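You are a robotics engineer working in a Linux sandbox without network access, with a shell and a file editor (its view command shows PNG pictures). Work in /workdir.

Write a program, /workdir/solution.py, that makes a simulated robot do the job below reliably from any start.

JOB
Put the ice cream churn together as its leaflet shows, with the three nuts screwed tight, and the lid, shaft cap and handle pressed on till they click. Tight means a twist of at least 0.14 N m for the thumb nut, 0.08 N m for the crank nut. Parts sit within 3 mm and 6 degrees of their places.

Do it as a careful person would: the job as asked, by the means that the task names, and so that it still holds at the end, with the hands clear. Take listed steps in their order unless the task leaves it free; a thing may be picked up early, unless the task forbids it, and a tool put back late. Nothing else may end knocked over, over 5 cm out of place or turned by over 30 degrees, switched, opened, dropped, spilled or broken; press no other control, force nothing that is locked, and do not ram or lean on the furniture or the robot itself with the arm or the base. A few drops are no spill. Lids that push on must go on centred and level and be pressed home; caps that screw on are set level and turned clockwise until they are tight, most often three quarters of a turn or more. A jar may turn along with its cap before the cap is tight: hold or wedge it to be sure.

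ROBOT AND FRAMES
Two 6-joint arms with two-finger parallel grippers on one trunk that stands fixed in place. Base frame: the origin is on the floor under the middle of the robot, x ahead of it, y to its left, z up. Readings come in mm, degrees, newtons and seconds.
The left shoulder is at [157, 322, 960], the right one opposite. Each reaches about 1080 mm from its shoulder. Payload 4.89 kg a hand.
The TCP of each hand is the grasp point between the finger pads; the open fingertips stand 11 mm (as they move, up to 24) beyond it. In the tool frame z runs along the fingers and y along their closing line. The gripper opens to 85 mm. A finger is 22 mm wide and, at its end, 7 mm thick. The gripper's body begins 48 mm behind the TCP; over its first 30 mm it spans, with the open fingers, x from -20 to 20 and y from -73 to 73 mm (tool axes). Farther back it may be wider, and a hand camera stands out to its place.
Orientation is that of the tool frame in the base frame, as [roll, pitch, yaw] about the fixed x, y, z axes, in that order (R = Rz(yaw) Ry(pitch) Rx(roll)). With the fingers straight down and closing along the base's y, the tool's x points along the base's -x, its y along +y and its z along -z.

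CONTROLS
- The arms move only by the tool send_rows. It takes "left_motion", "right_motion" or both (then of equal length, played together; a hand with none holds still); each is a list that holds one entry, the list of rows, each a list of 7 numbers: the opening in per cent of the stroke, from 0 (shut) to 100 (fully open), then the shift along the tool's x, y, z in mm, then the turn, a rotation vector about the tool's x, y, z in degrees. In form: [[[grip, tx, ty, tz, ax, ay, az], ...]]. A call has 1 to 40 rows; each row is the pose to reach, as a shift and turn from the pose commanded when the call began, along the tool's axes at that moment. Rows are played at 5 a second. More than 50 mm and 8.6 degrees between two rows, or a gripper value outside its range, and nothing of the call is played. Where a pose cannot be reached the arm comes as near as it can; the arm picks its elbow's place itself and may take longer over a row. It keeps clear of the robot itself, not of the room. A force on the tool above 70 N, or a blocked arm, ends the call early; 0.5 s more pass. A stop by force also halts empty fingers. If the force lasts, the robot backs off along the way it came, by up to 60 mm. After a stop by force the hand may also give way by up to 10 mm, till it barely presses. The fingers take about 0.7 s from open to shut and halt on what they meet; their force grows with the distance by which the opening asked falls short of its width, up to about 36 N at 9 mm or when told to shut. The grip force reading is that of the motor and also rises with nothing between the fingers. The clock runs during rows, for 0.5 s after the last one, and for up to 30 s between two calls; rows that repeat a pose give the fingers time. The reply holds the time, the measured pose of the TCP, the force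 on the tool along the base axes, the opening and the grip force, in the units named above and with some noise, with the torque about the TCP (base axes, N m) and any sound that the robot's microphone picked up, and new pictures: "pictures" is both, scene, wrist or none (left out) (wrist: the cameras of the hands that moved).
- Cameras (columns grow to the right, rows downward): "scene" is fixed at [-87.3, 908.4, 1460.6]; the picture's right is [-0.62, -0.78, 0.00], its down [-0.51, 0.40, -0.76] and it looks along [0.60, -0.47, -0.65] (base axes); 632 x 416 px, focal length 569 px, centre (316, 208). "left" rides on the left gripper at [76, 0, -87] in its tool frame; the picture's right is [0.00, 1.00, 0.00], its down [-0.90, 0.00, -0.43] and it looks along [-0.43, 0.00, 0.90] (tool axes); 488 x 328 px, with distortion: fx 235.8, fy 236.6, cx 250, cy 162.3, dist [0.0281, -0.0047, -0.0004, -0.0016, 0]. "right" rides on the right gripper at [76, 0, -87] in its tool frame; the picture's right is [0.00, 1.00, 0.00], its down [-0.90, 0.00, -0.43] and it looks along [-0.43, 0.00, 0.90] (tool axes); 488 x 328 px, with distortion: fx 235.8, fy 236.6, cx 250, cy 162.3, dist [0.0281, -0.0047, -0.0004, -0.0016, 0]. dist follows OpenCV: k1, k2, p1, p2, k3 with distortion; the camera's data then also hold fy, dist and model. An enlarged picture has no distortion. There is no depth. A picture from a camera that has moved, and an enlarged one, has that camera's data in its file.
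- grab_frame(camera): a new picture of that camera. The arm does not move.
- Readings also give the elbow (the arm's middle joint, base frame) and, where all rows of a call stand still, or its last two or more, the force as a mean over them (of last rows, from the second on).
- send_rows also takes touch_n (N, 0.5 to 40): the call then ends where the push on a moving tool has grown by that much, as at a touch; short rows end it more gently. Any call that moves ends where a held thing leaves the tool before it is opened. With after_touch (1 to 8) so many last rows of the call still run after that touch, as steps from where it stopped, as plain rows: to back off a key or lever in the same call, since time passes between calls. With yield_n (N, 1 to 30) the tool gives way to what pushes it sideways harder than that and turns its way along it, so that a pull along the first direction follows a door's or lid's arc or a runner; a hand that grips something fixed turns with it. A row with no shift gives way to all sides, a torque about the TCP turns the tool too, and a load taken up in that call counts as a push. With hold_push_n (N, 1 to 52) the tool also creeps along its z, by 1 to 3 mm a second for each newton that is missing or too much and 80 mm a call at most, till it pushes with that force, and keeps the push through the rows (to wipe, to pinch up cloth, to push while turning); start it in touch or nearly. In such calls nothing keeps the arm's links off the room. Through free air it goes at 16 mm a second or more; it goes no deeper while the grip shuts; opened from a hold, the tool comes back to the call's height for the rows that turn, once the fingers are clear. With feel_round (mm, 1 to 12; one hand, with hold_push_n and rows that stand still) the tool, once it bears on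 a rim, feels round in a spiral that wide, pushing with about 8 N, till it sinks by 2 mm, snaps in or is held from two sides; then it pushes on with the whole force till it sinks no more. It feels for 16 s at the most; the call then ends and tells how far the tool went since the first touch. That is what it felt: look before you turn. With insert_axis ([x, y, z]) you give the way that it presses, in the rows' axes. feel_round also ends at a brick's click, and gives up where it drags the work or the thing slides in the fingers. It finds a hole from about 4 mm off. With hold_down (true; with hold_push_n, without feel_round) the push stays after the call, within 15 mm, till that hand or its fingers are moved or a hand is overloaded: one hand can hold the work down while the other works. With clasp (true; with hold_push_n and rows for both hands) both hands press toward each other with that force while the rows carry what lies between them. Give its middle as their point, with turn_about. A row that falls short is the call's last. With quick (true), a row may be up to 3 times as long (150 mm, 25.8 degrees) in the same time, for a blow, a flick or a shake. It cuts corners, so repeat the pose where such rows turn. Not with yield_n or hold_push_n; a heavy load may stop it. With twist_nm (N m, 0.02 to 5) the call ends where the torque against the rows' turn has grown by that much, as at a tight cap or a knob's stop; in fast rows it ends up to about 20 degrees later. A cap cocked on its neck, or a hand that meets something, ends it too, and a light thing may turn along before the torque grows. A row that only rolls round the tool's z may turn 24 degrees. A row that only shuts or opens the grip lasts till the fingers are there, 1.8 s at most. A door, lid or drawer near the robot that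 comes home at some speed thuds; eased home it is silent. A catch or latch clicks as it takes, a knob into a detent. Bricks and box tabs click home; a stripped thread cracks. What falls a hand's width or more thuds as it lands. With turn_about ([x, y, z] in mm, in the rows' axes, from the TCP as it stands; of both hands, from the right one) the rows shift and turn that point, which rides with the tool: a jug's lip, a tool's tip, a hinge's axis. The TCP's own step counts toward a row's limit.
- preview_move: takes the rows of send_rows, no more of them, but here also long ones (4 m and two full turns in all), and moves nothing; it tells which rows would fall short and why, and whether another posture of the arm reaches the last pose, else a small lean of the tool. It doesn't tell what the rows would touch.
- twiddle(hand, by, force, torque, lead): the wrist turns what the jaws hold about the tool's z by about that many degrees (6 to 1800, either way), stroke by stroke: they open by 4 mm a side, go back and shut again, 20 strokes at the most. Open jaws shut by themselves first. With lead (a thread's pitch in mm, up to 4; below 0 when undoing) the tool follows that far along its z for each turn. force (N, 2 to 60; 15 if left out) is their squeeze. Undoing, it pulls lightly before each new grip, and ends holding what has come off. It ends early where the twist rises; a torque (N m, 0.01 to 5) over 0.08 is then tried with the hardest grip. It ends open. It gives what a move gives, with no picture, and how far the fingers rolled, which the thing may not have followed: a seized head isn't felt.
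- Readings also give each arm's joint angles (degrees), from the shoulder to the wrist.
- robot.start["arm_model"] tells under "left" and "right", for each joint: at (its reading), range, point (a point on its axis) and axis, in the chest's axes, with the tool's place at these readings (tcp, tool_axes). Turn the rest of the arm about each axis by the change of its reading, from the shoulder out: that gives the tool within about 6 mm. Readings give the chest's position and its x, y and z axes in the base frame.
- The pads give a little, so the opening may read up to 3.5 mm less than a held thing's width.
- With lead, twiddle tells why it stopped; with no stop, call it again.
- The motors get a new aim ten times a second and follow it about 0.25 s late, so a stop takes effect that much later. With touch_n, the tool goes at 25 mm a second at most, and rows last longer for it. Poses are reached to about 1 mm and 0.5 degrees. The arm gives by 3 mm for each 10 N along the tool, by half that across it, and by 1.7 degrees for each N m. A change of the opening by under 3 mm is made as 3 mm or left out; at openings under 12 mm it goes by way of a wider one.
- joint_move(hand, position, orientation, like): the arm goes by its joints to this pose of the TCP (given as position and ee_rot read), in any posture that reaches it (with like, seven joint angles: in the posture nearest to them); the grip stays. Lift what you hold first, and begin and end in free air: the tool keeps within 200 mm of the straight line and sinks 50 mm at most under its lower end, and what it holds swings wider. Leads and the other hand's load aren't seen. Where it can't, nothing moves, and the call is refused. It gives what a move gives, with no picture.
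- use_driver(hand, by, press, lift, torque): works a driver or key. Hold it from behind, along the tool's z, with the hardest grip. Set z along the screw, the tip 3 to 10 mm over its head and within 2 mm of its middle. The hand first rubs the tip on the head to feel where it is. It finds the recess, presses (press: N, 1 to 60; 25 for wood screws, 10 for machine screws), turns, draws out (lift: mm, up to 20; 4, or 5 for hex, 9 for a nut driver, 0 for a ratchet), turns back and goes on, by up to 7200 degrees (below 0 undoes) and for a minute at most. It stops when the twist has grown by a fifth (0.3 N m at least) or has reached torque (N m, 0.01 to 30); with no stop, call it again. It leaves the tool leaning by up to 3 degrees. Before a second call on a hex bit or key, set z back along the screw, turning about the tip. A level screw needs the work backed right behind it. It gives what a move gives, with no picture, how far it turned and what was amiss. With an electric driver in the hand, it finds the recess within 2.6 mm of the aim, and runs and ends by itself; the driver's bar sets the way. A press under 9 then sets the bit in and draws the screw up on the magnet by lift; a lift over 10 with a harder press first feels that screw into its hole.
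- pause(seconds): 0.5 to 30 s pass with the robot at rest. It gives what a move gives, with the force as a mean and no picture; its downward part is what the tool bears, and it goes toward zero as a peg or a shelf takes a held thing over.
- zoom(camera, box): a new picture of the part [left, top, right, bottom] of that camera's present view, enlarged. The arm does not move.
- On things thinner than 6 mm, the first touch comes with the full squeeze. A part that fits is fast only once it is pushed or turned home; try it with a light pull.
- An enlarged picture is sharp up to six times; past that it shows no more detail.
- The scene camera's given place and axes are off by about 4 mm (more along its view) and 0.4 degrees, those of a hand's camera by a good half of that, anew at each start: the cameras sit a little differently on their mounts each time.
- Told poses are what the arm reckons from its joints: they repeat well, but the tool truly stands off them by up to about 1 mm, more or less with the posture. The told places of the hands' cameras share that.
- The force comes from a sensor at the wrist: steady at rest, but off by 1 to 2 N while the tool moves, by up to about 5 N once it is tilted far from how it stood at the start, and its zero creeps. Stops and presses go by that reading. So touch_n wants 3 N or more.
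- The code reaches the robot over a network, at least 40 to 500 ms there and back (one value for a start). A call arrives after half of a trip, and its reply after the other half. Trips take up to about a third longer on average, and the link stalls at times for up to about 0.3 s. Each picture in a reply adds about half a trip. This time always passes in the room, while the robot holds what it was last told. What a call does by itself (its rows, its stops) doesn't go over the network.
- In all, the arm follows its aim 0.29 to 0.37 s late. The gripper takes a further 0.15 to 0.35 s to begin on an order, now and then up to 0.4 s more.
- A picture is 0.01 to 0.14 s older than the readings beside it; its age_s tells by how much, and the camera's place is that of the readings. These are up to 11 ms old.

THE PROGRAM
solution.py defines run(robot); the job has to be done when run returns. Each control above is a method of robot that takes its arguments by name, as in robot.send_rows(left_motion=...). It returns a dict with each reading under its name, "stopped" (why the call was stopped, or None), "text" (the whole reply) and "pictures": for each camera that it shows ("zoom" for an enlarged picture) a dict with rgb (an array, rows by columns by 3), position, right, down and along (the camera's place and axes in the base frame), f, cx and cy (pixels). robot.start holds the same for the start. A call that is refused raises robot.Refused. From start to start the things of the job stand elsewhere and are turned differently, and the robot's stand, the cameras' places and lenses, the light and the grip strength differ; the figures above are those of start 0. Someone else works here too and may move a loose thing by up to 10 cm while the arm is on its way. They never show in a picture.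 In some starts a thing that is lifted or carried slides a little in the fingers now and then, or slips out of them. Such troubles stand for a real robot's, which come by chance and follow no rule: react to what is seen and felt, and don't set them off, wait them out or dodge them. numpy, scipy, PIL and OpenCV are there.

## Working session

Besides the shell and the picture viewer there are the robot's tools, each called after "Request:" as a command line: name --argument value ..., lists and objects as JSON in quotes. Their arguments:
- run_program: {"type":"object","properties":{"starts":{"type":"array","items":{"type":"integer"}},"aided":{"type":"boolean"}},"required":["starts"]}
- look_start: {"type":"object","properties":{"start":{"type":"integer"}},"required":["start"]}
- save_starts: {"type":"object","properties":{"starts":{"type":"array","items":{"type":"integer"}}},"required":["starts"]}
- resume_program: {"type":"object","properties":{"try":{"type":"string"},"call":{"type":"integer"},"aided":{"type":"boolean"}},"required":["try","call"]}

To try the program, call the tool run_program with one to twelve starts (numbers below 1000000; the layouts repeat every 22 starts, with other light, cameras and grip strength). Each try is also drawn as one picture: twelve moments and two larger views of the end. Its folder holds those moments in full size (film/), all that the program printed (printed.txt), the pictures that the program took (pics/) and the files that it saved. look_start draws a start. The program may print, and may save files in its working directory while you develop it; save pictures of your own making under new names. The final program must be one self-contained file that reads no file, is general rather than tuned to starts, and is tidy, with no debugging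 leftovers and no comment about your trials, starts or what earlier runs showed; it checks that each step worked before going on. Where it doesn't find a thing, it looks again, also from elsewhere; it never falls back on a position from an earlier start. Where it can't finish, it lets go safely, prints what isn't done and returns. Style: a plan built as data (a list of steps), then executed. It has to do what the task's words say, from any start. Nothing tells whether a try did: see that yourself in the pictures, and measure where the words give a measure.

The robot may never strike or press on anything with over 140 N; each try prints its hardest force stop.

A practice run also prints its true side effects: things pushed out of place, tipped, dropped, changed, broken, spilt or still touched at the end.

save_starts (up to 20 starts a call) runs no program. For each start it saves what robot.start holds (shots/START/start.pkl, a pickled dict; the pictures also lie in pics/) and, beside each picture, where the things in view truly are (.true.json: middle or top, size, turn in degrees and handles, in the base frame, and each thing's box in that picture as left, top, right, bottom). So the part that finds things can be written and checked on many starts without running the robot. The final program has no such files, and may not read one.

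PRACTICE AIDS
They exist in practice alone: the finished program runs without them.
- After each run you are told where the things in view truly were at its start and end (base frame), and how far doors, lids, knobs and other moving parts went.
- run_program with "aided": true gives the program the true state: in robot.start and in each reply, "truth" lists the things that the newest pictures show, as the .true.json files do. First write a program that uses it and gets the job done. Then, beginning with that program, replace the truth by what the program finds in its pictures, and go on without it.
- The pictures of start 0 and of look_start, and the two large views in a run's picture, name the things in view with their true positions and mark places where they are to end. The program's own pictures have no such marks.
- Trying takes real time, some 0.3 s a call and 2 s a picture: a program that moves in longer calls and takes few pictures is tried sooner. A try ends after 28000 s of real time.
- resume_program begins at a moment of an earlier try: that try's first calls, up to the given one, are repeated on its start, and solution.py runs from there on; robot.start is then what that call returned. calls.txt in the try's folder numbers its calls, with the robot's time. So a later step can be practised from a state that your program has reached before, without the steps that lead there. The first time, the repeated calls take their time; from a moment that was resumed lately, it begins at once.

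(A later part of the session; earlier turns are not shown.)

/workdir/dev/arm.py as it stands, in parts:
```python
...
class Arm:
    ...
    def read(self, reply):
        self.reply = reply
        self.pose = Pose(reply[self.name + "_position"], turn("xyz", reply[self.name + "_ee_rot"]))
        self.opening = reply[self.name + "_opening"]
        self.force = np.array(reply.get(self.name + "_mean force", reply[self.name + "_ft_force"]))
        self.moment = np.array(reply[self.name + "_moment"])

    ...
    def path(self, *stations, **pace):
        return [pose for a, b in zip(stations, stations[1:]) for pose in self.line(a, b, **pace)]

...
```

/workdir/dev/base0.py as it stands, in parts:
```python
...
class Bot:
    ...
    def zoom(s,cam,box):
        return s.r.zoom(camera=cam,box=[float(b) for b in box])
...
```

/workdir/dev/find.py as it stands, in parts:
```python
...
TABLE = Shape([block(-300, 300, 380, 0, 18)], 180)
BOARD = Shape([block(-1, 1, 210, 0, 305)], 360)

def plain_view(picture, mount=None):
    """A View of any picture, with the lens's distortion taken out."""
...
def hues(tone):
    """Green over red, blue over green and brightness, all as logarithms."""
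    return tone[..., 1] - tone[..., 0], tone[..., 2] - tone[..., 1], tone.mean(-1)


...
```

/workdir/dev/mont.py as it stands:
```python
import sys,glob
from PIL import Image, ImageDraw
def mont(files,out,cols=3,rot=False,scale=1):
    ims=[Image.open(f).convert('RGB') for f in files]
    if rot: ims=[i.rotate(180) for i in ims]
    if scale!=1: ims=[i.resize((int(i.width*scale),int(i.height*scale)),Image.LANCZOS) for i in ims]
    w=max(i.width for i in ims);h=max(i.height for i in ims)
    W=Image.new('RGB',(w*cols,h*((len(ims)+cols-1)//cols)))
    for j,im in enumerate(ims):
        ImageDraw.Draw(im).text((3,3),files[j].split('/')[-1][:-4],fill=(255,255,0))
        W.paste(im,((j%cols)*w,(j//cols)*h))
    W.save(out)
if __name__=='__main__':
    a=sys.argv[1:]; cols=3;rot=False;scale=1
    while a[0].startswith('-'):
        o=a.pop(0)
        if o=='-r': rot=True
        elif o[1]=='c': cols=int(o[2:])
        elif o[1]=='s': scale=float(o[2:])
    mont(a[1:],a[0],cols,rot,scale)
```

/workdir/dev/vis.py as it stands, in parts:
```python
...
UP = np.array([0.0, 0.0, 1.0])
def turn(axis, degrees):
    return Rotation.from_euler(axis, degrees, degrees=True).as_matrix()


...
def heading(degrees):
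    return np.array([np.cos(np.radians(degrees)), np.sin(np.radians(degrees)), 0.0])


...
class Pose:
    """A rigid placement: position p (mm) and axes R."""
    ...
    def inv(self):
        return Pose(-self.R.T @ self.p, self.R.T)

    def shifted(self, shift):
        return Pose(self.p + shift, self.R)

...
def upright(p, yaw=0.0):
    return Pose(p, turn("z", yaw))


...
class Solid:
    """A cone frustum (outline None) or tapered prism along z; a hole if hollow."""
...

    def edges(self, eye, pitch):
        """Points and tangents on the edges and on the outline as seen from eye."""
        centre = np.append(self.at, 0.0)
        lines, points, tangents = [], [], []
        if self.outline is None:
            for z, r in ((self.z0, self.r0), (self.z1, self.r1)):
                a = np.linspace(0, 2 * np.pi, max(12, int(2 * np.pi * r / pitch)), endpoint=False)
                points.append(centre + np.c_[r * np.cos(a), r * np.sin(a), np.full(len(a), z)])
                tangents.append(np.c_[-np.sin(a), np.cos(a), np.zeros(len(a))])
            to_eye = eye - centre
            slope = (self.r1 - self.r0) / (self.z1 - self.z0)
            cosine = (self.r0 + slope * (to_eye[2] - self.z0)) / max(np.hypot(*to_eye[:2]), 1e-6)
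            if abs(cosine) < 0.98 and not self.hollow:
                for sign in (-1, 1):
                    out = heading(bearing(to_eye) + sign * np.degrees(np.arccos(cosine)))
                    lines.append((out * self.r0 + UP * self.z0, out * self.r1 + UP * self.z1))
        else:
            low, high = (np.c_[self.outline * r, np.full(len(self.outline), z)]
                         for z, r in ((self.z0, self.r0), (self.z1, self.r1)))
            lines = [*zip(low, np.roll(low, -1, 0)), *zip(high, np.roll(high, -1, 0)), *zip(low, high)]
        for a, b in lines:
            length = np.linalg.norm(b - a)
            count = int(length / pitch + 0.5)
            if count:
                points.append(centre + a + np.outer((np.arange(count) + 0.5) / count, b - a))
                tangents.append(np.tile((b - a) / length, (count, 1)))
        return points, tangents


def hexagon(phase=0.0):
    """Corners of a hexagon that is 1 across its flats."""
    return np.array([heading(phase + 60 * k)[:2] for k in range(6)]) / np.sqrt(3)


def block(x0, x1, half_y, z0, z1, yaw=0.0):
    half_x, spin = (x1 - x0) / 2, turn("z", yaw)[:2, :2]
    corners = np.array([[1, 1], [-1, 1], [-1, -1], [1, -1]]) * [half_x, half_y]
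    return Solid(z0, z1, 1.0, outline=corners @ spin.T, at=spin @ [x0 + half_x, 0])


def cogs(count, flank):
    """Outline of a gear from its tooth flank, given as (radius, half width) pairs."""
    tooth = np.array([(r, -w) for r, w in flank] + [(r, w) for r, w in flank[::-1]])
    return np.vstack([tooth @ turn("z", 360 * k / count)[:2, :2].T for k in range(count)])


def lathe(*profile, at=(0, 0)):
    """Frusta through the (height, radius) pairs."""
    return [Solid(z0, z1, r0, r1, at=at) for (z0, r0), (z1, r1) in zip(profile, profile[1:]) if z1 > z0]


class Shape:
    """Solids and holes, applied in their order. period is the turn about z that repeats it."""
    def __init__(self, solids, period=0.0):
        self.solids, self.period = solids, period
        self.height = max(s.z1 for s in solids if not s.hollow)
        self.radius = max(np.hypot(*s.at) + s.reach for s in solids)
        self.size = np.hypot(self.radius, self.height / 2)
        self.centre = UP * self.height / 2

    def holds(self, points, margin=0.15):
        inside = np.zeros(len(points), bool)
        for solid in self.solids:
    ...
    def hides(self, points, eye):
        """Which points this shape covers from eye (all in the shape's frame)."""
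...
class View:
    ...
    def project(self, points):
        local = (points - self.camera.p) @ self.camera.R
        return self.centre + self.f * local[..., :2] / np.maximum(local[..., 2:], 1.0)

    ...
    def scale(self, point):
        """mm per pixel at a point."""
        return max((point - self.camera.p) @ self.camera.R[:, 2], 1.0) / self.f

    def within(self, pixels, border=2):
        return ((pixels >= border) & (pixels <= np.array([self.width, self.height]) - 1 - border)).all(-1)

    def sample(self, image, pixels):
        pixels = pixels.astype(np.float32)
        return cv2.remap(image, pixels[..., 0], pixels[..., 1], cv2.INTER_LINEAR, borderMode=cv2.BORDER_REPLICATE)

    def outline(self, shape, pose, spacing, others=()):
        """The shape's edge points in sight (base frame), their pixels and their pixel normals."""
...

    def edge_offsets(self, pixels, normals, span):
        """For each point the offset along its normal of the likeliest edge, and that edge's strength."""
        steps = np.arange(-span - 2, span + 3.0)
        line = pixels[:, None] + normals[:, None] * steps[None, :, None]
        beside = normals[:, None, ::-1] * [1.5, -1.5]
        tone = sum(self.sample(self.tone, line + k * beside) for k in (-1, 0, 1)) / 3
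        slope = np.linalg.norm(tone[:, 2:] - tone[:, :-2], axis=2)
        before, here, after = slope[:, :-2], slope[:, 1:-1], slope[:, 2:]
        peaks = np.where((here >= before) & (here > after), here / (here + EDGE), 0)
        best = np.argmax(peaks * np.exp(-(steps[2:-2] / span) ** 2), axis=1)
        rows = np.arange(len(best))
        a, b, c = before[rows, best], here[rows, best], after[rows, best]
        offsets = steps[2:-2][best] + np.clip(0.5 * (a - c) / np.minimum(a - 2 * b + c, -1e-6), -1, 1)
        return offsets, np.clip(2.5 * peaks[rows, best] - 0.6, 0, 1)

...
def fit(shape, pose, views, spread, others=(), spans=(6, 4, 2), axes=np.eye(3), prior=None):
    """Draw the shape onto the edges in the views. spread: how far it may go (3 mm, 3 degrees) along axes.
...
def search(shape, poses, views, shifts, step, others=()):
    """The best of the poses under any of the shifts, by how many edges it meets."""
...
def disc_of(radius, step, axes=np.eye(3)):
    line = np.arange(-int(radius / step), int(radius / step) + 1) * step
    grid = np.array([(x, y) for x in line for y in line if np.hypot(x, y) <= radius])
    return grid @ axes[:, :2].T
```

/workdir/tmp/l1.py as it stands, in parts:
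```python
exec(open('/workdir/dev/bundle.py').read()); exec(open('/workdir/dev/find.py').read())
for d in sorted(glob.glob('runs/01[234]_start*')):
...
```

```bash
cd /workdir; cat > dev/parts.py <<'E'


# ---------------------------------------------------------------- the parts

def tub_shape():
    posts = [solid for x in (-76, 76)
             for solid in lathe((88, 7.9), (138, 7.9), (138, 3.9), (158.5, 3.9), (160, 2.9), at=(x, 0))]
    lugs = [block(60, 84, 9, 72.5, 88, yaw) for yaw in (0, 180)]
    return Shape([Solid(0, 99.8, 57.6, 62.8), Solid(12, 99.8, 50.8, 54.8, hollow=True), Solid(12, 21.5, 42.2),
                  Solid(12, 21.5, 38.5, hollow=True), *posts, *lugs], 180)


def dasher_shape():
    bars = ((26.1, 31.7, 0, 88), (4, 26.1, 1, 8), (4, 26.1, 40.6, 48), (4, 26.1, 80.6, 88))
    return Shape([Solid(0, 132, 5.05), Solid(132, 147.6, 8.6, outline=hexagon()),
                  Solid(147.6, 149.2, 8.6, 6.2, outline=hexagon()),
                  *[block(x0, x1, 2.05, z0, z1, yaw) for yaw in (0, 120, 240) for x0, x1, z0, z1 in bars]], 120)


def bridge_shape():
    holes = [Solid(0, 9.4, r, at=(x, 0), hollow=True) for x, r in ((-76, 4.5), (0, 5.5), (76, 4.5))]
    pin = lathe((9.4, 4.45), (50.1, 4.45), (50.1, 2.75), (58.1, 2.75), (59.5, 1.9), at=(35, 0))
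    return Shape([block(-89, 89, 17.05, 0, 9.4), *holes, *pin], 360)


def small_gear_shape():
    return Shape([Solid(0, 9.9, 1, outline=cogs(10, [(9.55, 2.25), (12.65, 1.55), (14.7, 0.7)])),
                  Solid(9.9, 25.9, 9.45), Solid(25.9, 38.3, 15, outline=hexagon()),
                  Solid(38.3, 39.9, 15, 12.45, outline=hexagon()), Solid(0, 39.9, 4.75, hollow=True)], 180)


def crank_shape():
    return Shape([Solid(0, 13.9, 14), block(11.5, 60, 6.9, 0, 8), Solid(0, 13.9, 15.6, outline=hexagon(30), hollow=True),
                  *lathe((0, 9.9), (8.7, 9.9), (8.7, 4), (25.9, 4), (26.8, 3), at=(66, 0))], 360)


SHAPES = {
    "tub": tub_shape(),
    "canister": Shape([Solid(0, 107.8, 35.9), Solid(4, 107.8, 32.9, hollow=True)]),
    "dasher": dasher_shape(),
    "lid": Shape([*lathe((0, 39.85), (10.6, 39.85), (10.6, 12.9), (22.7, 12.9)), Solid(0, 22.7, 5.6, hollow=True)]),
    "bridge": bridge_shape(),
    "thumb nut": Shape([Solid(0, 13.8, 10.27), Solid(0, 13.8, 4.35, hollow=True)]),
    "large gear": Shape([Solid(0, 9.9, 1, outline=cogs(18, [(19.6, 2.25), (22.45, 1.65), (24.7, 0.7)])),
                         Solid(0, 9.9, 9, outline=hexagon(30), hollow=True)], 60),
    "shaft cap": Shape(lathe((0, 9.96), (10.6, 9.96), (13.75, 7.03))),
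    "small gear": small_gear_shape(),
    "crank": crank_shape(),
    "crank nut": Shape(lathe((0, 10.93), (10.9, 10.93), (15.9, 5.92))),
    "handle": Shape([*lathe((0, 9.95), (19.9, 13), (29.9, 13), (36.8, 7.92)), Solid(0, 18, 4.2, hollow=True)]),
}
E
cat > dev/tools.py <<'E'
import json,glob,sys,pickle,time
from PIL import Image
for _f in ('vis','parts','find'): exec(open(f'/workdir/dev/{_f}.py').read())
np.set_printoptions(suppress=True,precision=2,linewidth=200)
def load(path,mount=None):
    p=json.load(open(path[:-4]+'.json')); p['rgb']=np.array(Image.open(path).convert('RGB')); return plain_view(p,mount)
def draw(view,items,k=1,others=()):
    im=cv2.resize(view.rgb,None,fx=k,fy=k,interpolation=cv2.INTER_CUBIC)
    for shape,pose in items:
        _,px,_=view.outline(shape,pose,5,others)
        for u,v in px: cv2.circle(im,(int((u+.5)*k),int((v+.5)*k)),1 if k>1 else 0,(255,0,255),-1)
    return im
def sheet(ims,cols,out='/workdir/tmp/a.png',rot=True):
    ims=[np.ascontiguousarray(i[::-1,::-1]) if rot else i for i in ims]
    h=max(i.shape[0] for i in ims); w=max(i.shape[1] for i in ims)
    ims=[np.pad(i,((0,h-i.shape[0]),(0,w-i.shape[1]),(0,0))) for i in ims]
    while len(ims)%cols: ims.append(ims[0]*0)
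    Image.fromarray(np.vstack([np.hstack(ims[i:i+cols]) for i in range(0,len(ims),cols)])).save(out)
NAME={'churn tub':'tub','churn canister':'canister','churn dasher':'dasher','gear bridge':'bridge','churn crank':'crank','canister lid':'lid','crank handle':'handle'}
def truth_pose(t):
    n=NAME.get(t['name'],t['name']); p=np.array(t['centre'][:2]+[740.]); a=t['yaw']
    if n=='dasher': a-=90; p-=7.2*heading(a)
    if n=='crank': p-=31*heading(a)
    if n=='small gear': a+=90
    if n=='handle': return n,Pose(np.array(t['centre'])+[0,0,.4],turn('z',a-102)@turn('y',82))@Pose([0,0,-18.5])
    return n,upright(p,a)
def survey_data(d):
    meta,things,tp,ty=pickle.load(open(d+'/meta.pkl','rb'))
    return [load(f) for f in sorted(glob.glob(d+'/pics/*zoom.png'))[:6]],[truth_pose(t) for t in things],upright(tp,ty)
E
python - <<'E'
s=open('/workdir/dev/vis.py').read()
s=s.replace('''    def edges(self, eye, pitch):
        """Points and tangents on the edges and on the outline as seen from eye."""''','''    def corners(self):
        """Points whose convex hull is close to the solid's."""
        ring = self.outline if self.outline is not None else np.array([heading(a)[:2] for a in range(0, 360, 20)])
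        return np.vstack([np.c_[self.at + ring * r, np.full(len(ring), z)]
                          for z, r in ((self.z0, self.r0), (self.z1, self.r1))])

    def edges(self, eye, pitch):
        """Points and tangents on the edges and on the outline as seen from eye."""''')
s=s.replace('''        self.centre = UP * self.height / 2
''','''        self.centre = UP * self.height / 2
        self.hulls = [solid.corners() for solid in solids if not solid.hollow]
        self.corners = np.vstack(self.hulls)
''')
s=s.replace('''    def edge_offsets(self''','''    def cover(self, shape, pose):
        """A mask of the pixels that the shape covers."""
        mask = np.zeros((self.height, self.width), np.uint8)
        for hull in shape.hulls:
            pixels = np.clip(self.project(pose(hull)), -2000, 2000)
            cv2.fillConvexPoly(mask, cv2.convexHull(np.rint(pixels * 8).astype(np.int32)), 1, shift=3)
        return mask

    def edge_offsets(self''')
open('/workdir/dev/vis.py','w').write(s)
E
cat > tmp/c1.py <<'E'
exec(open('/workdir/dev/tools.py').read())
stat={}
for d in sorted(glob.glob('runs/01[234]_start*')):
    V,P,T=survey_data(d); acc={}
    for v in V:
        m=v.cover(TABLE,T.shifted([0,0,-18]))&~v.cover(Shape([block(-20,250,260,0,270)]),T@Pose([90,0,0]))
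        h=np.stack(hues(v.tone),-1); ms={i:v.cover(SHAPES[n],p) for i,(n,p) in enumerate(P)}
        allm=sum(ms.values()); ref=np.median(h[(m>0)&(allm==0)],0)
        acc.setdefault('table',[]).append(h[(m>0)&(cv2.dilate(allm,np.ones((9,9)))==0)]-ref); acc.setdefault('ref',[]).append(ref[None])
        for i,(n,p) in enumerate(P):
            e=(cv2.erode(ms[i],np.ones((4,4)))>0)&(allm==1)
            if n=='dasher': e=(cv2.erode(ms[i],np.ones((3,3)))>0)&(allm==1)
            acc.setdefault(n,[]).append(h[e]-ref)
    for n,l in acc.items():
        a=np.vstack(l)
        if len(a): stat.setdefault(n,[]).append(np.percentile(a,[15,50,85],axis=0))
for n,l in stat.items():
    l=np.array(l); print(n.ljust(11),' | '.join(f"{l[:,0,c].mean():5.2f} {l[:,1,c].mean():5.2f}±{l[:,1,c].std():.2f} {l[:,2,c].mean():5.2f}" for c in range(3)))
E
python tmp/c1.py; python dev/mont.py -r -c3 tmp/a.png $(ls runs/014_start31/pics/*zoom.png) $(ls runs/014_start37/pics/*zoom.png | head -3)
```

```text
table       -0.02  0.00±0.00  0.01 | -0.01  0.00±0.00  0.01 | -0.13  0.00±0.00  0.10
ref          0.13  0.13±0.03  0.14 | -0.10 -0.09±0.03 -0.09 |  4.88  4.92±0.09  4.96
tub         -0.52 -0.44±0.01 -0.25 | -0.41 -0.26±0.01 -0.10 | -1.21 -0.70±0.03 -0.24
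canister    -0.15 -0.12±0.01 -0.01 | -0.06 -0.03±0.01  0.01 | -1.19 -0.48±0.06 -0.25
dasher      -0.12 -0.10±0.00 -0.07 | -0.02 -0.00±0.01  0.02 | -0.34 -0.07±0.17  0.17
bridge      -1.11 -1.00±0.05 -0.81 | -0.03 -0.01±0.01  0.01 | -0.58 -0.46±0.04 -0.30
large gear  -0.32 -0.29±0.01 -0.24 | -0.99 -0.67±0.11 -0.42 | -0.26 -0.02±0.07  0.13
small gear   0.21  0.49±0.05  0.66 | -0.50 -0.40±0.03 -0.18 | -1.03 -0.78±0.07 -0.45
crank       -0.14 -0.11±0.01 -0.06 | -0.03 -0.01±0.01  0.04 | -0.41  0.02±0.11  0.35
lid          0.14  0.33±0.04  0.47 |  0.38  0.50±0.02  0.55 | -0.46 -0.31±0.09 -0.08
thumb nut   -0.33 -0.26±0.03 -0.18 | -0.55 -0.44±0.06 -0.24 | -0.67 -0.24±0.10  0.15
shaft cap   -0.11 -0.09±0.01 -0.04 |  0.01  0.04±0.01  0.06 | -0.99 -0.76±0.17 -0.48
crank nut   -0.13 -0.11±0.01 -0.04 | -0.03 -0.01±0.01  0.02 | -0.36 -0.06±0.07  0.26
handle      -0.36 -0.35±0.01 -0.25 | -0.34 -0.31±0.01 -0.20 | -0.32 -0.12±0.04 -0.02
```

View /workdir/tmp/a.png

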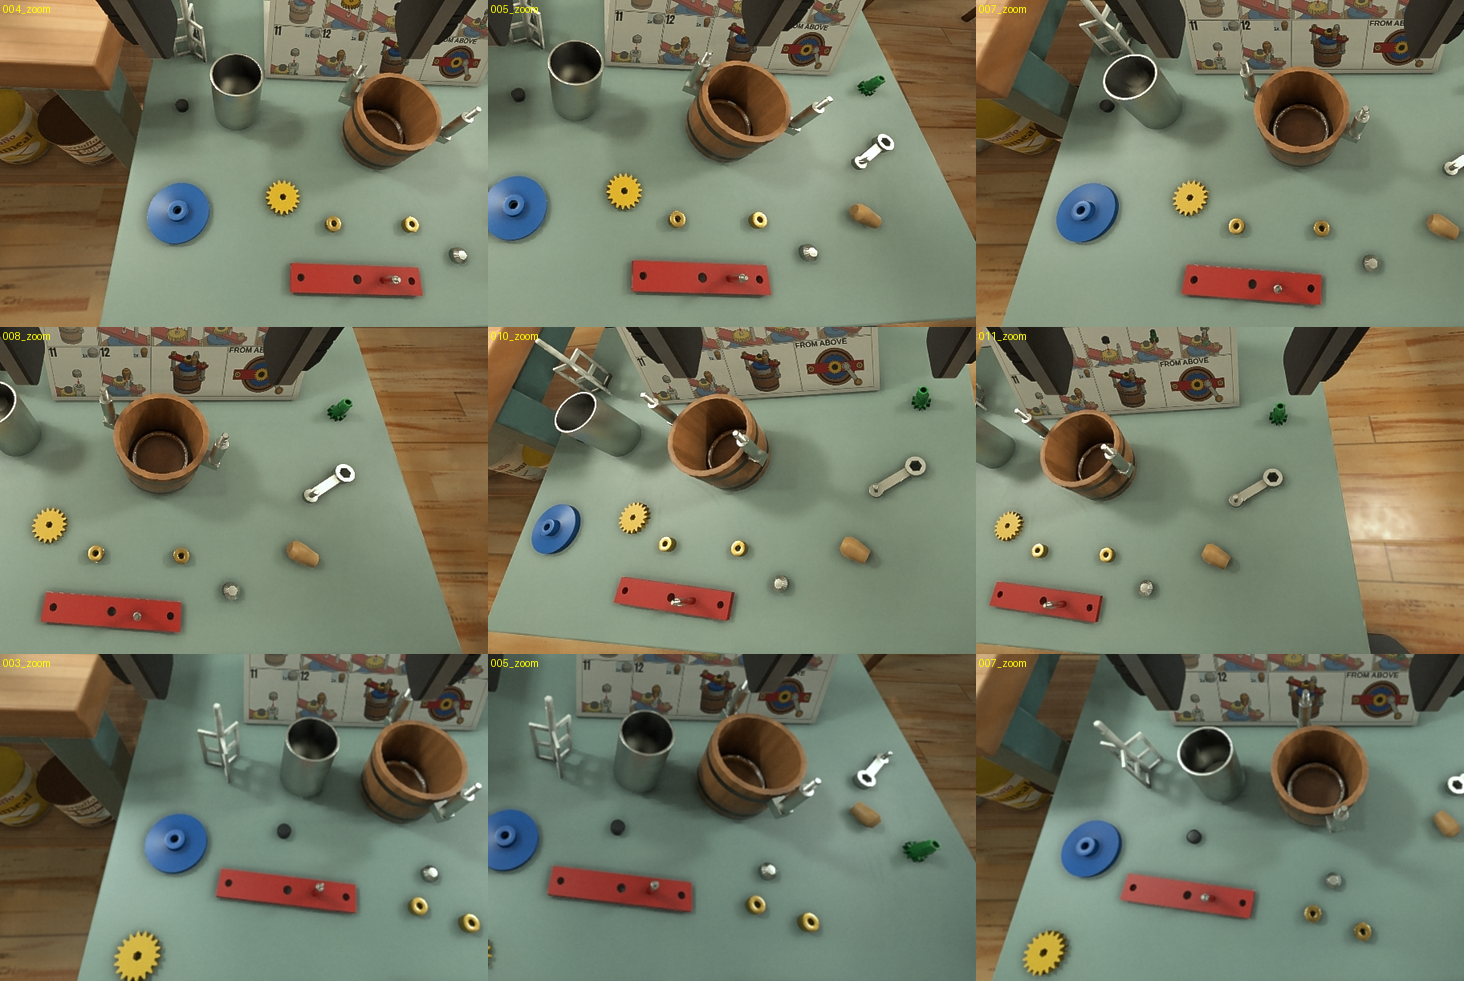

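```bash
cd /workdir; cat >> dev/parts.py <<'E'

# Tint against the table's (see hues), and the range of brightness against the surroundings.
STEEL = (-0.11, -0.01)
LOOKS = {
    "tub": ((-0.44, -0.26), (-3, 1)), "bridge": ((-1.0, -0.01), (-3, 1)), "lid": ((0.33, 0.5), (-3, 1)),
    "large gear": ((-0.29, -0.7), (-1, 1)), "small gear": ((0.49, -0.4), (-3, 1)), "handle": ((-0.35, -0.31), (-1, 1)),
    "thumb nut": ((-0.27, -0.46), (-3, 1)), "canister": (STEEL, (-3, 1)), "dasher": (STEEL, (-0.5, 2)),
    "shaft cap": ((-0.09, 0.035), (-3, -0.3)), "crank": (STEEL, (-0.6, 2)), "crank nut": (STEEL, (-0.35, 2)),
}

# The ways that a part can rest on the table, the usual one first, as (tilt, turn about its own axis).
RESTS = {
    "tub": [(0, 0)], "canister": [(0, 0), (90, 0), (180, 0)], "dasher": [(0, 0), (90, 180)],
    "lid": [(0, 0), (180, 0)], "bridge": [(0, 0), (90, 90), (90, -90), (107, 90), (107, -90)],
    "thumb nut": [(0, 0), (90, 0)], "large gear": [(0, 0), (90, 10)], "shaft cap": [(0, 0), (90, 0), (180, 0)],
    "small gear": [(0, 0), (102, 18), (102, 90), (180, 0)], "crank": [(0, 0), (169, 0), (98, 90), (98, -90)],
    "crank nut": [(0, 0), (90, 0), (180, 0), (135, 0)], "handle": [(81.3, 0), (0, 0), (180, 0)],
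}


class Part:
    """One thing of the kit: its model and what is known of its place."""

    def __init__(self, name):
        self.name, self.kind = name, name.replace("first ", "").replace("second ", "")
        self.shape, (self.tint, self.shade) = SHAPES[self.kind], LOOKS[self.kind]
        self.rests = [self.resting(turn("y", tilt) @ turn("z", spin)) for tilt, spin in RESTS[self.kind]]
        self.pose, self.mounted = None, False

    def resting(self, R):
        """The pose with these axes that stands on the origin, centred."""
        corners = self.shape.corners @ R.T
        middle = (corners.min(0) + corners.max(0)) / 2
        return Pose([-middle[0], -middle[1], -corners[:, 2].min()], R)

    @property
    def middle(self):
        return self.pose(self.shape.centre)
E
python - <<'E'
s=open('/workdir/dev/vis.py').read()
s=s.replace('''        self.height = max(s.z1 for s in solids if not s.hollow)
        self.radius = max(np.hypot(*s.at) + s.reach for s in solids)
        self.size = np.hypot(self.radius, self.height / 2)
        self.centre = UP * self.height / 2
        self.hulls = [solid.corners() for solid in solids if not solid.hollow]
        self.corners = np.vstack(self.hulls)
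''','''        self.hulls = [solid.corners() for solid in solids if not solid.hollow]
        self.corners = np.vstack(self.hulls)
        self.height = self.corners[:, 2].max()
        self.centre = (self.corners.min(0) + self.corners.max(0)) / 2 * [period == 360, period == 360, 1]
        self.size = np.linalg.norm(self.corners - self.centre, axis=1).max()
''')
open('/workdir/dev/vis.py','w').write(s)
s=open('/workdir/dev/find.py').read()
s=s.replace('''BOARD = Shape([block(-1, 1, 210, 0, 305)], 360)''','''LEAFLET = Shape([block(0, 3, 210, 0, 304)], 360)
LEAFLET_ON_TABLE = Pose([90, 0, 0], turn("y", 30))''')
s+='''

def table_hue(views, table):
    """The hues of the bare table top."""
    front = table(np.array([[(x, y, 0.0) for x in range(-280, 60, 12)] for y in range(-360, 361, 12)]))
    found = [np.stack(hues(view.sample(view.tone, pixels)), -1)[view.within(pixels)]
             for view in views for pixels in [view.project(front)]]
    return np.median(np.vstack(found), 0)


def likeness(view, tint, hue):
    """For each pixel, from 0 to 1, how well it has this tint against the table's hue."""
    if tint not in view.maps:
        green, blue, _ = hues(view.tone)
        green, blue, strength = green - hue[0], blue - hue[1], np.hypot(*tint)
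        share = (green * tint[0] + blue * tint[1]) / strength ** 2
        aside = (green * tint[1] - blue * tint[0]) / strength
        near = np.exp(-0.5 * (aside / (0.03 + 0.12 * strength * np.abs(share))) ** 2)
        view.maps[tint] = (np.interp(share, (0.3, 0.65, 1.7, 2.4), (0, 1, 1, 0)) * near).astype(np.float32)
    return view.maps[tint]


def hidden_by(view, things):
    """A mask of the pixels that the things or the view's blockers cover."""
    mask = np.zeros((view.height, view.width), np.uint8)
    for shape, pose in (*view.blockers, *things):
        mask |= view.cover(shape, pose)
    return cv2.dilate(mask, np.ones((5, 5), np.uint8))


def best_views(views, point, others, count):
    """The views that show the point, the sharpest first, from different places where there is a choice."""
    ranked = []
    for view in views:
        if view.within(view.project(point), 12) and not any(
                shape.hides(pose.inv()(point[None]), pose.inv()(view.camera.p))[0]
                for shape, pose in (*view.blockers, *others)):
            ranked.append((view.scale(point) * (1.5 - 0.5 * view.within(view.project(point), 50)), view))
    ranked = [view for _, view in sorted(ranked, key=lambda pair: pair[0])]
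    twins = [sum(np.linalg.norm(view.camera.p - other.camera.p) < 20 for other in ranked[:k])
             for k, view in enumerate(ranked)]
    return [ranked[k] for k in np.argsort(twins, kind="stable")[:count]]


def colour_match(part, pose, views, hue, others):
    """How well the part's tint fills its outline in the views and stays inside it, from 0 to 1."""
    inner, outer, shades = [], [], []
    for view in views:
        cover, free = view.cover(part.shape, pose), hidden_by(view, others) == 0
        band = 2 * int(np.clip(5 / view.scale(pose.p), 3, 20)) + 1
        inside = (cover > 0) & free
        around = (cv2.dilate(cover, np.ones((band, band), np.uint8)) > cv2.dilate(cover, np.ones((3, 3)))) & free
        if inside.sum() > 20 and around.sum() > 20:
            like, light = likeness(view, part.tint, hue), view.tone.mean(-1)
            inner.append(like[inside].mean())
            outer.append(like[around].mean())
            shades.append(light[inside].mean() - np.median(light[around]))
    if not inner:
        return 0.0
    fitting = part.shade[0] < np.mean(shades) < part.shade[1]
    return float(np.clip(1.5 * (np.mean(inner) - np.mean(outer)), 0, 1)) * (1.0 if fitting else 0.5)


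def candidates(part, rest, views, table, hue, others, count):
    """Places on the table where the views show the part's tint."""
    step, extent = 3.0, np.ptp(rest(part.shape.corners), axis=0)
    x, y = np.meshgrid(np.arange(-305, 305, step), np.arange(-385, 385, step), indexing="ij")
    grid = table(np.stack([x, y, np.full_like(x, min(0.5 * extent[2], rest(part.shape.corners)[:, 2].mean()))], -1))
    votes, seen = np.zeros(x.shape, np.float32), np.full(x.shape, 0.7, np.float32)
    for view in views:
        pixels, free = view.project(grid), 1 - hidden_by(view, others).astype(np.float32)
        usable = view.within(pixels) * view.sample(free, pixels)
        votes += usable * view.sample(likeness(view, part.tint, hue), pixels)
        seen += usable
    votes = cv2.GaussianBlur(votes / seen, (0, 0), 0.3 * np.sqrt(extent[0] * extent[1]) / step)
    places, least = [], max(0.06, 0.25 * votes.max())
    while len(places) < count and votes.max() > least:
        peak = np.unravel_index(votes.argmax(), votes.shape)
        places.append(table([x[peak], y[peak], 0]))
        votes[np.hypot(x - x[peak], y - y[peak]) < 8 + 0.5 * extent[:2].max()] = 0
    return places


def turns_of(part, rest, step):
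    """The yaws to try for a part that rests this way, so that its far end moves by about step mm."""
    period = part.shape.period if abs(rest.R[2, 2]) > 0.999 else 360
    reach = np.linalg.norm(rest(part.shape.corners)[:, :2], axis=1).max()
    return np.linspace(0, period, max(1, int(np.radians(period) * reach / step + 0.5)), endpoint=False)


def examine(part, rest, place, views, hue, others):
    """The part's best pose near a place on the table, and a score from 0 to 1."""
    shape = part.shape
    views = best_views(views, place + UP * rest(shape.centre)[2], others, 3)
    if not views:
        return None, 0.0
    step = float(np.clip(shape.size / 14, 2, 5))
    poses = [upright(place, yaw) @ rest for yaw in turns_of(part, rest, 2 * step)]
    pose, _ = search(shape, poses, views[:2], disc_of(6 + 0.3 * shape.size, step), 1.5 * step)
    pose, quality = fit(shape, pose, views, (9, 9, 2, 0.01, 0.01, 9 if len(poses) > 1 else 0.01), others, (5, 3))
    return pose, np.sqrt(quality * colour_match(part, pose, views, hue, others))


def find_part(part, rests, views, table, hue, others):
    """The likeliest pose of the part on the table in the views, and its score."""
    best = (None, 0.0)
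    for rest in rests:
        for place in candidates(part, rest, views, table, hue, others, 6):
            best = max(best, examine(part, rest, place, views, hue, others), key=lambda found: found[1])
            if best[1] > 0.8 and len(rests) == 1:
                break
    return best


def find_leaflet(views, table):
    poses = [table @ upright([0, 0, 0], yaw) @ LEAFLET_ON_TABLE for yaw in (-3, -1.5, 0, 1.5, 3)]
    shifts = np.array([(x, y, 0.0) for x in range(-45, 46, 3) for y in range(-90, 91, 3)]) @ table.R.T
    pose, _ = search(LEAFLET, poses, views, shifts, 4)
    return fit(LEAFLET, pose, views, (9, 9, 0.1, 0.01, 0.01, 2))
'''
open('/workdir/dev/find.py','w').write(s)
E
cat > tmp/f1.py <<'E'
exec(open('/workdir/dev/tools.py').read())
dirs=sorted(glob.glob('runs/01[234]_start*')) if len(sys.argv)<2 else [glob.glob(f'runs/01[234]_start{a}')[0] for a in sys.argv[1:]]
ims=[]
for d in dirs:
    t0=time.time(); V,P,T=survey_data(d)
    T,q=fit(TABLE,T.shifted([0,0,-18]),V,(12,12,.1,.01,.01,1.5),spans=(14,8,4)); T=T.shifted([0,0,18])
    hue=table_hue(V,T); L,ql=find_leaflet(V,T)
    others=[(LEAFLET,L)]; out=[]
    for n in ('tub','bridge','lid','large gear','small gear','handle','thumb nut','thumb nut','canister','dasher','shaft cap','crank','crank nut'):
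        part=Part(n); t1=time.time(); p,s=find_part(part,part.rests[:1],V,T,hue,others)
        tp=[q for m,q in P if m==n]
        e=min([np.linalg.norm(p.p-q.p) for q in tp] or [-1]) if p else 999
        out.append(f"{n[:3]+n[-1]} {s:.2f}"+(f" ERR{e:.0f}" if e>7 else ''))
        if p: others.append((part.shape,p))
    print(d[5:],f'{time.time()-t0:.0f}s',T.inv()(L.p).round(),round(ql,2),'|'.join(out),flush=True)
    ims+=[draw(V[k],others+[(TABLE,T.shifted([0,0,-18]))]) for k in (0,5)]
sheet(ims[:12],4)
E
python tmp/f1.py
```

```text
012_start1 5s [93. -1.  0.] 0.82 tubb 0.90|brie 0.92|lidd 0.97|larr 0.93|smar 0.84|hane 0.83 ERR37|thut 0.92|thut 0.80|canr 0.73|dasr 0.81|shap 0.85|crak 0.84|crat 0.80
012_start15 6s [101.  -4.   0.] 0.77 tubb 0.86|brie 0.93|lidd 0.95|larr 0.92|smar 0.81|hane 0.88|thut 0.83|thut 0.81|canr 0.66|dasr 0.81|shap 0.78|crak 0.54|crat 0.84
012_start6 5s [76. 13. -0.] 0.77 tubb 0.91|brie 0.91|lidd 0.92|larr 0.84|smar 0.77|hane 0.87 ERR35|thut 0.82|thut 0.86|canr 0.64|dasr 0.82|shap 0.74|crak 0.92|crat 0.79
012_start9 6s [ 89. -27.   0.] 0.74 tubb 0.85|brie 0.92|lidd 0.94|larr 0.85|smar 0.86|hane 0.90|thut 0.90|thut 0.95|canr 0.62|dasr 0.41 ERR14|shap 0.85|crak 0.88|crat 0.81
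013_start0 5s [ 68. -29.   0.] 0.77 tubb 0.89|brie 0.94|lidd 0.97|larr 0.93|smar 0.85|hane 0.91|thut 0.97|thut 0.91|canr 0.74|dasr 0.88|shap 0.79|crak 0.94|crat 0.81
013_start3 5s [ 81. -19.   0.] 0.77 tubb 0.92|brie 0.96|lidd 0.90|larr 0.79|smar 0.85|hane 0.88|thut 0.92|thut 0.95|canr 0.87|dasr 0.84|shap 0.80|crak 0.92|crat 0.80
014_start24 6s [ 77. -16.   0.] 0.73 tubb 0.86|brie 0.89|lidd 0.92|larr 0.85|smar 0.72|hane 0.90 ERR33|thut 0.86|thut 0.81|canr 0.70|dasr 0.80|shap 0.79|crak 0.87|crat 0.73
014_start26 5s [ 63. -33.   0.] 0.77 tubb 0.89|brie 0.91|lidd 0.95|larr 0.75|smar 0.75|hane 0.85|thut 0.86|thut 0.93|canr 0.59|dasr 0.82|shap 0.76|crak 0.91|crat 0.78
014_start27 6s [83. 41. -0.] 0.69 tubb 0.90|brie 0.83|lidd 0.93|larr 0.93|smar 0.79|hane 0.91|thut 0.88|thut 0.84|canr 0.56 ERR8|dasr 0.82|shap 0.73|crak 0.65|crat 0.74
014_start29 6s [89.  2.  0.] 0.81 tubb 0.91|brie 0.95|lidd 0.95|larr 0.93|smar 0.81|hane 0.89|thut 0.91|thut 0.89|canr 0.71|dasr 0.87|shap 0.80|crak 0.87|crat 0.82
014_start30 5s [ 80. -44.   0.] 0.73 tubb 0.84|brie 0.93|lidd 0.93|larr 0.88|smar 0.80|hane 0.87|thut 0.84|thut 0.89|canr 0.75|dasr 0.84|shap 0.76|crak 0.89|crat 0.75
014_start31 8s [ 86. -26.   0.] 0.68 tubb 0.93|brie 0.91|lidd 0.96|larr 0.94|smar 0.89|hane 0.91|thut 0.94|thut 0.95|canr 0.29 ERR151|dasr 0.24 ERR86|shap 0.50|crak 0.60 ERR731|crat 0.80
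014_start32 7s [88. -8. -0.] 0.69 tubb 0.85|brie 0.91|lidd 0.89|larr 0.85|smar 0.77|hane 0.81 ERR23|thut 0.91|thut 0.18 ERR282|canr 0.62|dasr 0.77|shap 0.70|crak 0.88|crat 0.76
014_start33 6s [89.  1.  0.] 0.78 tubb 0.90|brie 0.94|lidd 0.93|larr 0.88|smar 0.82|hane 0.84 ERR35|thut 0.95|thut 0.87|canr 0.59|dasr 0.84|shap 0.78|crak 0.18 ERR163|crat 0.75
014_start34 8s [89. -1. -0.] 0.66 tubb 0.89|brie 0.86|lidd 0.91|larr 0.78|smar 0.72|hane 0.88|thut 0.87|thut 0.84|canr 0.54|dasr 0.81|shap 0.77|crak 0.69|crat 0.71
014_start35 6s [65. -2. -0.] 0.78 tubb 0.91|brie 0.91|lidd 0.83|larr 0.92|smar 0.78|hane 0.89 ERR37|thut 0.90|thut 0.94|canr 0.79|dasr 0.86|shap 0.77|crak 0.95|crat 0.77
014_start36 6s [86.  2. -0.] 0.71 tubb 0.92|brie 0.94|lidd 0.95|larr 0.93|smar 0.75 ERR7|hane 0.83 ERR39|thut 0.91|thut 0.97|canr 0.64|dasr 0.82|shap 0.77|crak 0.92|crat 0.77
014_start37 6s [90. -0.  0.] 0.68 tubb 0.88|brie 0.92|lidd 0.94|larr 0.92|smar 0.81|hane 0.89|thut 0.85|thut 0.89|canr 0.67|dasr 0.84|shap 0.76|crak 0.16 ERR192|crat 0.78
```

```bash
cd /workdir; sed -i 's/np.linalg.norm(p.p-q.p) for q in tp/np.linalg.norm(p(part.shape.centre)-q(part.shape.centre)) for q in tp/; s/for k in (0,5)\]/for k in (0,3,5)]/; s/sheet(ims\[:12\],4)/sheet(ims[:12],3)/' tmp/f1.py; python tmp/f1.py 31 32 33 37
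```

```text
014_start31 8s [ 86. -26.   0.] 0.68 tubb 0.93|brie 0.91|lidd 0.96|larr 0.94|smar 0.89|hane 0.91|thut 0.94|thut 0.95|canr 0.29 ERR151|dasr 0.24 ERR86|shap 0.50|crak 0.60 ERR687|crat 0.80
014_start32 7s [88. -8. -0.] 0.69 tubb 0.85|brie 0.91|lidd 0.89|larr 0.85|smar 0.77|hane 0.81|thut 0.91|thut 0.18 ERR282|canr 0.62|dasr 0.77|shap 0.70|crak 0.88|crat 0.76
014_start33 6s [89.  1.  0.] 0.78 tubb 0.90|brie 0.94|lidd 0.93|larr 0.88|smar 0.82|hane 0.84|thut 0.95|thut 0.87|canr 0.59|dasr 0.84|shap 0.78|crak 0.18 ERR164|crat 0.75
014_start37 6s [90. -0.  0.] 0.68 tubb 0.88|brie 0.92|lidd 0.94|larr 0.92|smar 0.81|hane 0.89|thut 0.85|thut 0.89|canr 0.67|dasr 0.84|shap 0.76|crak 0.16 ERR191|crat 0.78
```

View /workdir/tmp/a.png

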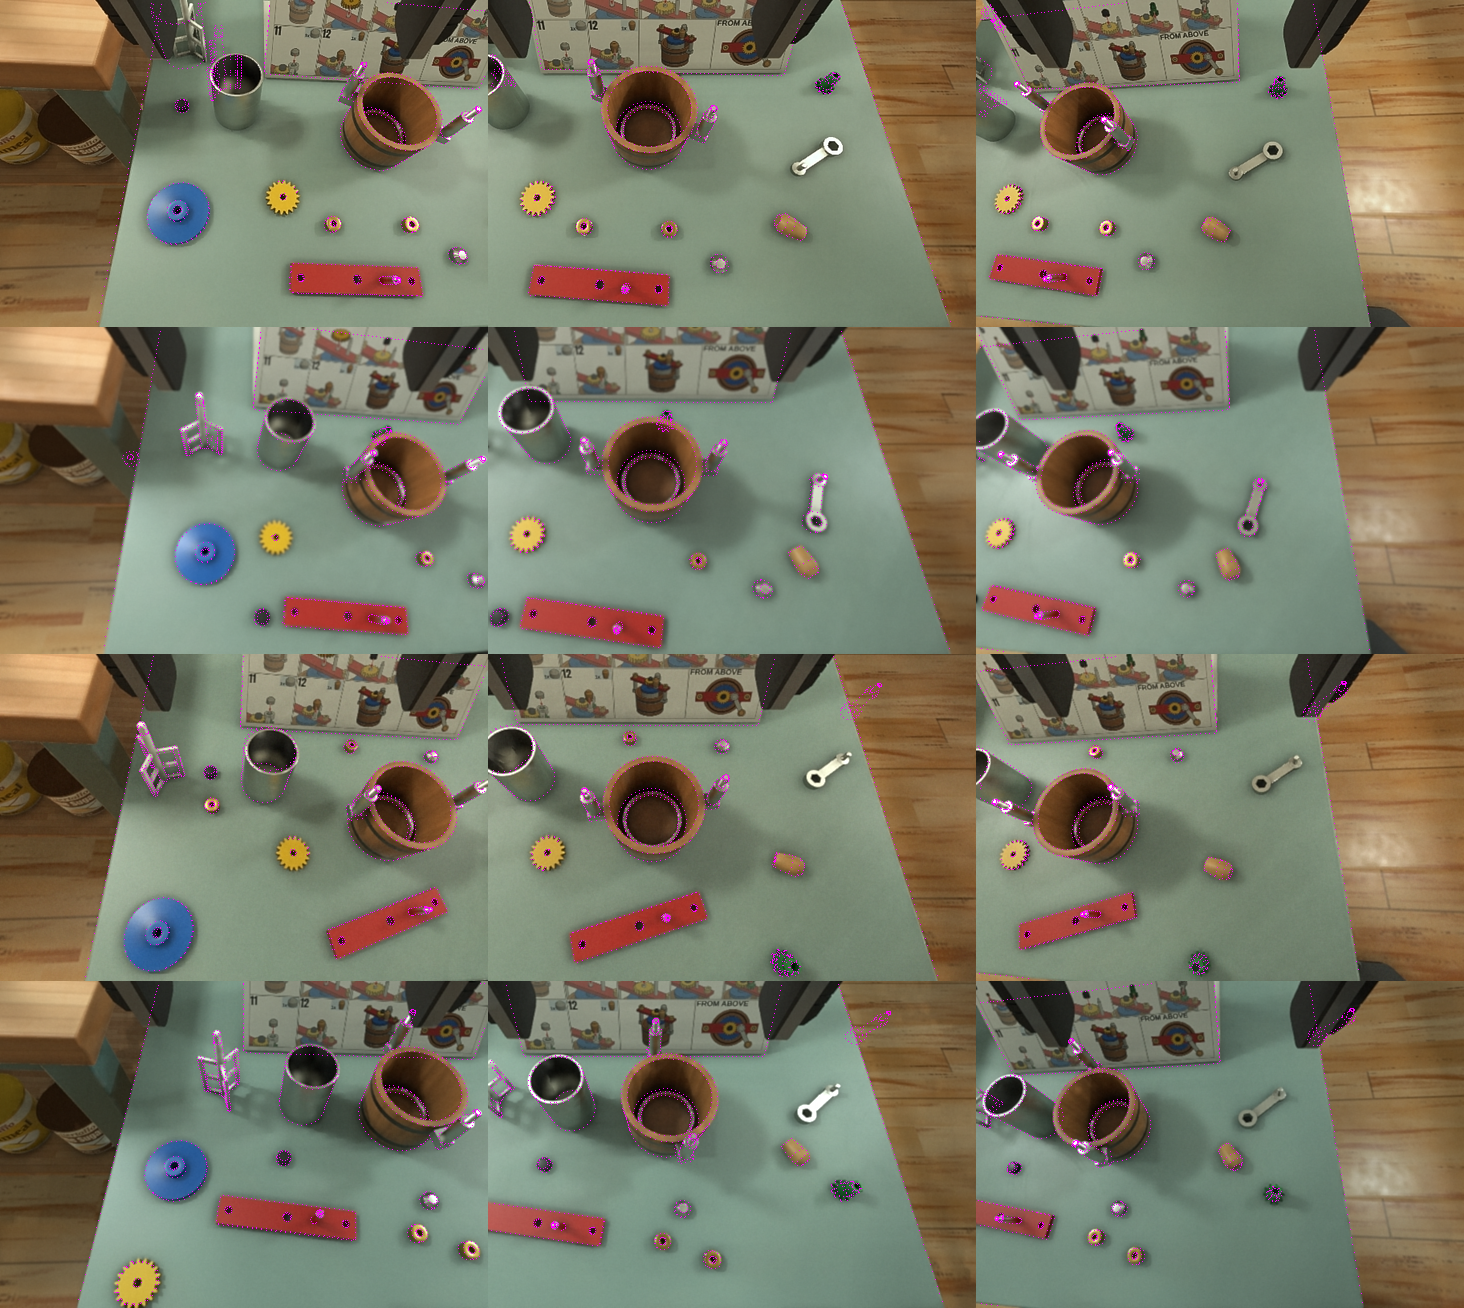

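```bash
cd /workdir; ls runs/010_start0/pics runs/011_start0/pics | grep png | tr '\n' ' '; python - <<'E'
import sys; sys.path.insert(0,'/workdir/dev')
from mont import mont
import glob
F=sorted(glob.glob('runs/010_start0/pics/*.png'))+sorted(glob.glob('runs/011_start0/pics/*.png'))
mont([f for f in F if 'zoom' in f or 'left' in f][:20],'tmp/a.png',5,True,0.7)
E
```

```text
000_left.png 000_right.png 000_scene.png 014_right.png 015_zoom.png 018_scene.png 020_scene.png 022_zoom.png 035_right.png 036_zoom.png 041_scene.png 043_scene.png 045_right.png 046_zoom.png 049_zoom.png 062_right.png 063_zoom.png 066_right.png 067_zoom.png 071_scene.png 074_right.png 075_zoom.png 076_scene.png 080_scene.png 092_right.png 093_zoom.png 094_zoom.png 097_right.png 098_zoom.png 100_scene.png 103_scene.png 112_right.png 113_zoom.png 114_zoom.png 117_right.png 118_zoom.png 119_scene.png 123_scene.png 124_right.png 125_zoom.png 128_scene.png 129_right.png 130_zoom.png 
```

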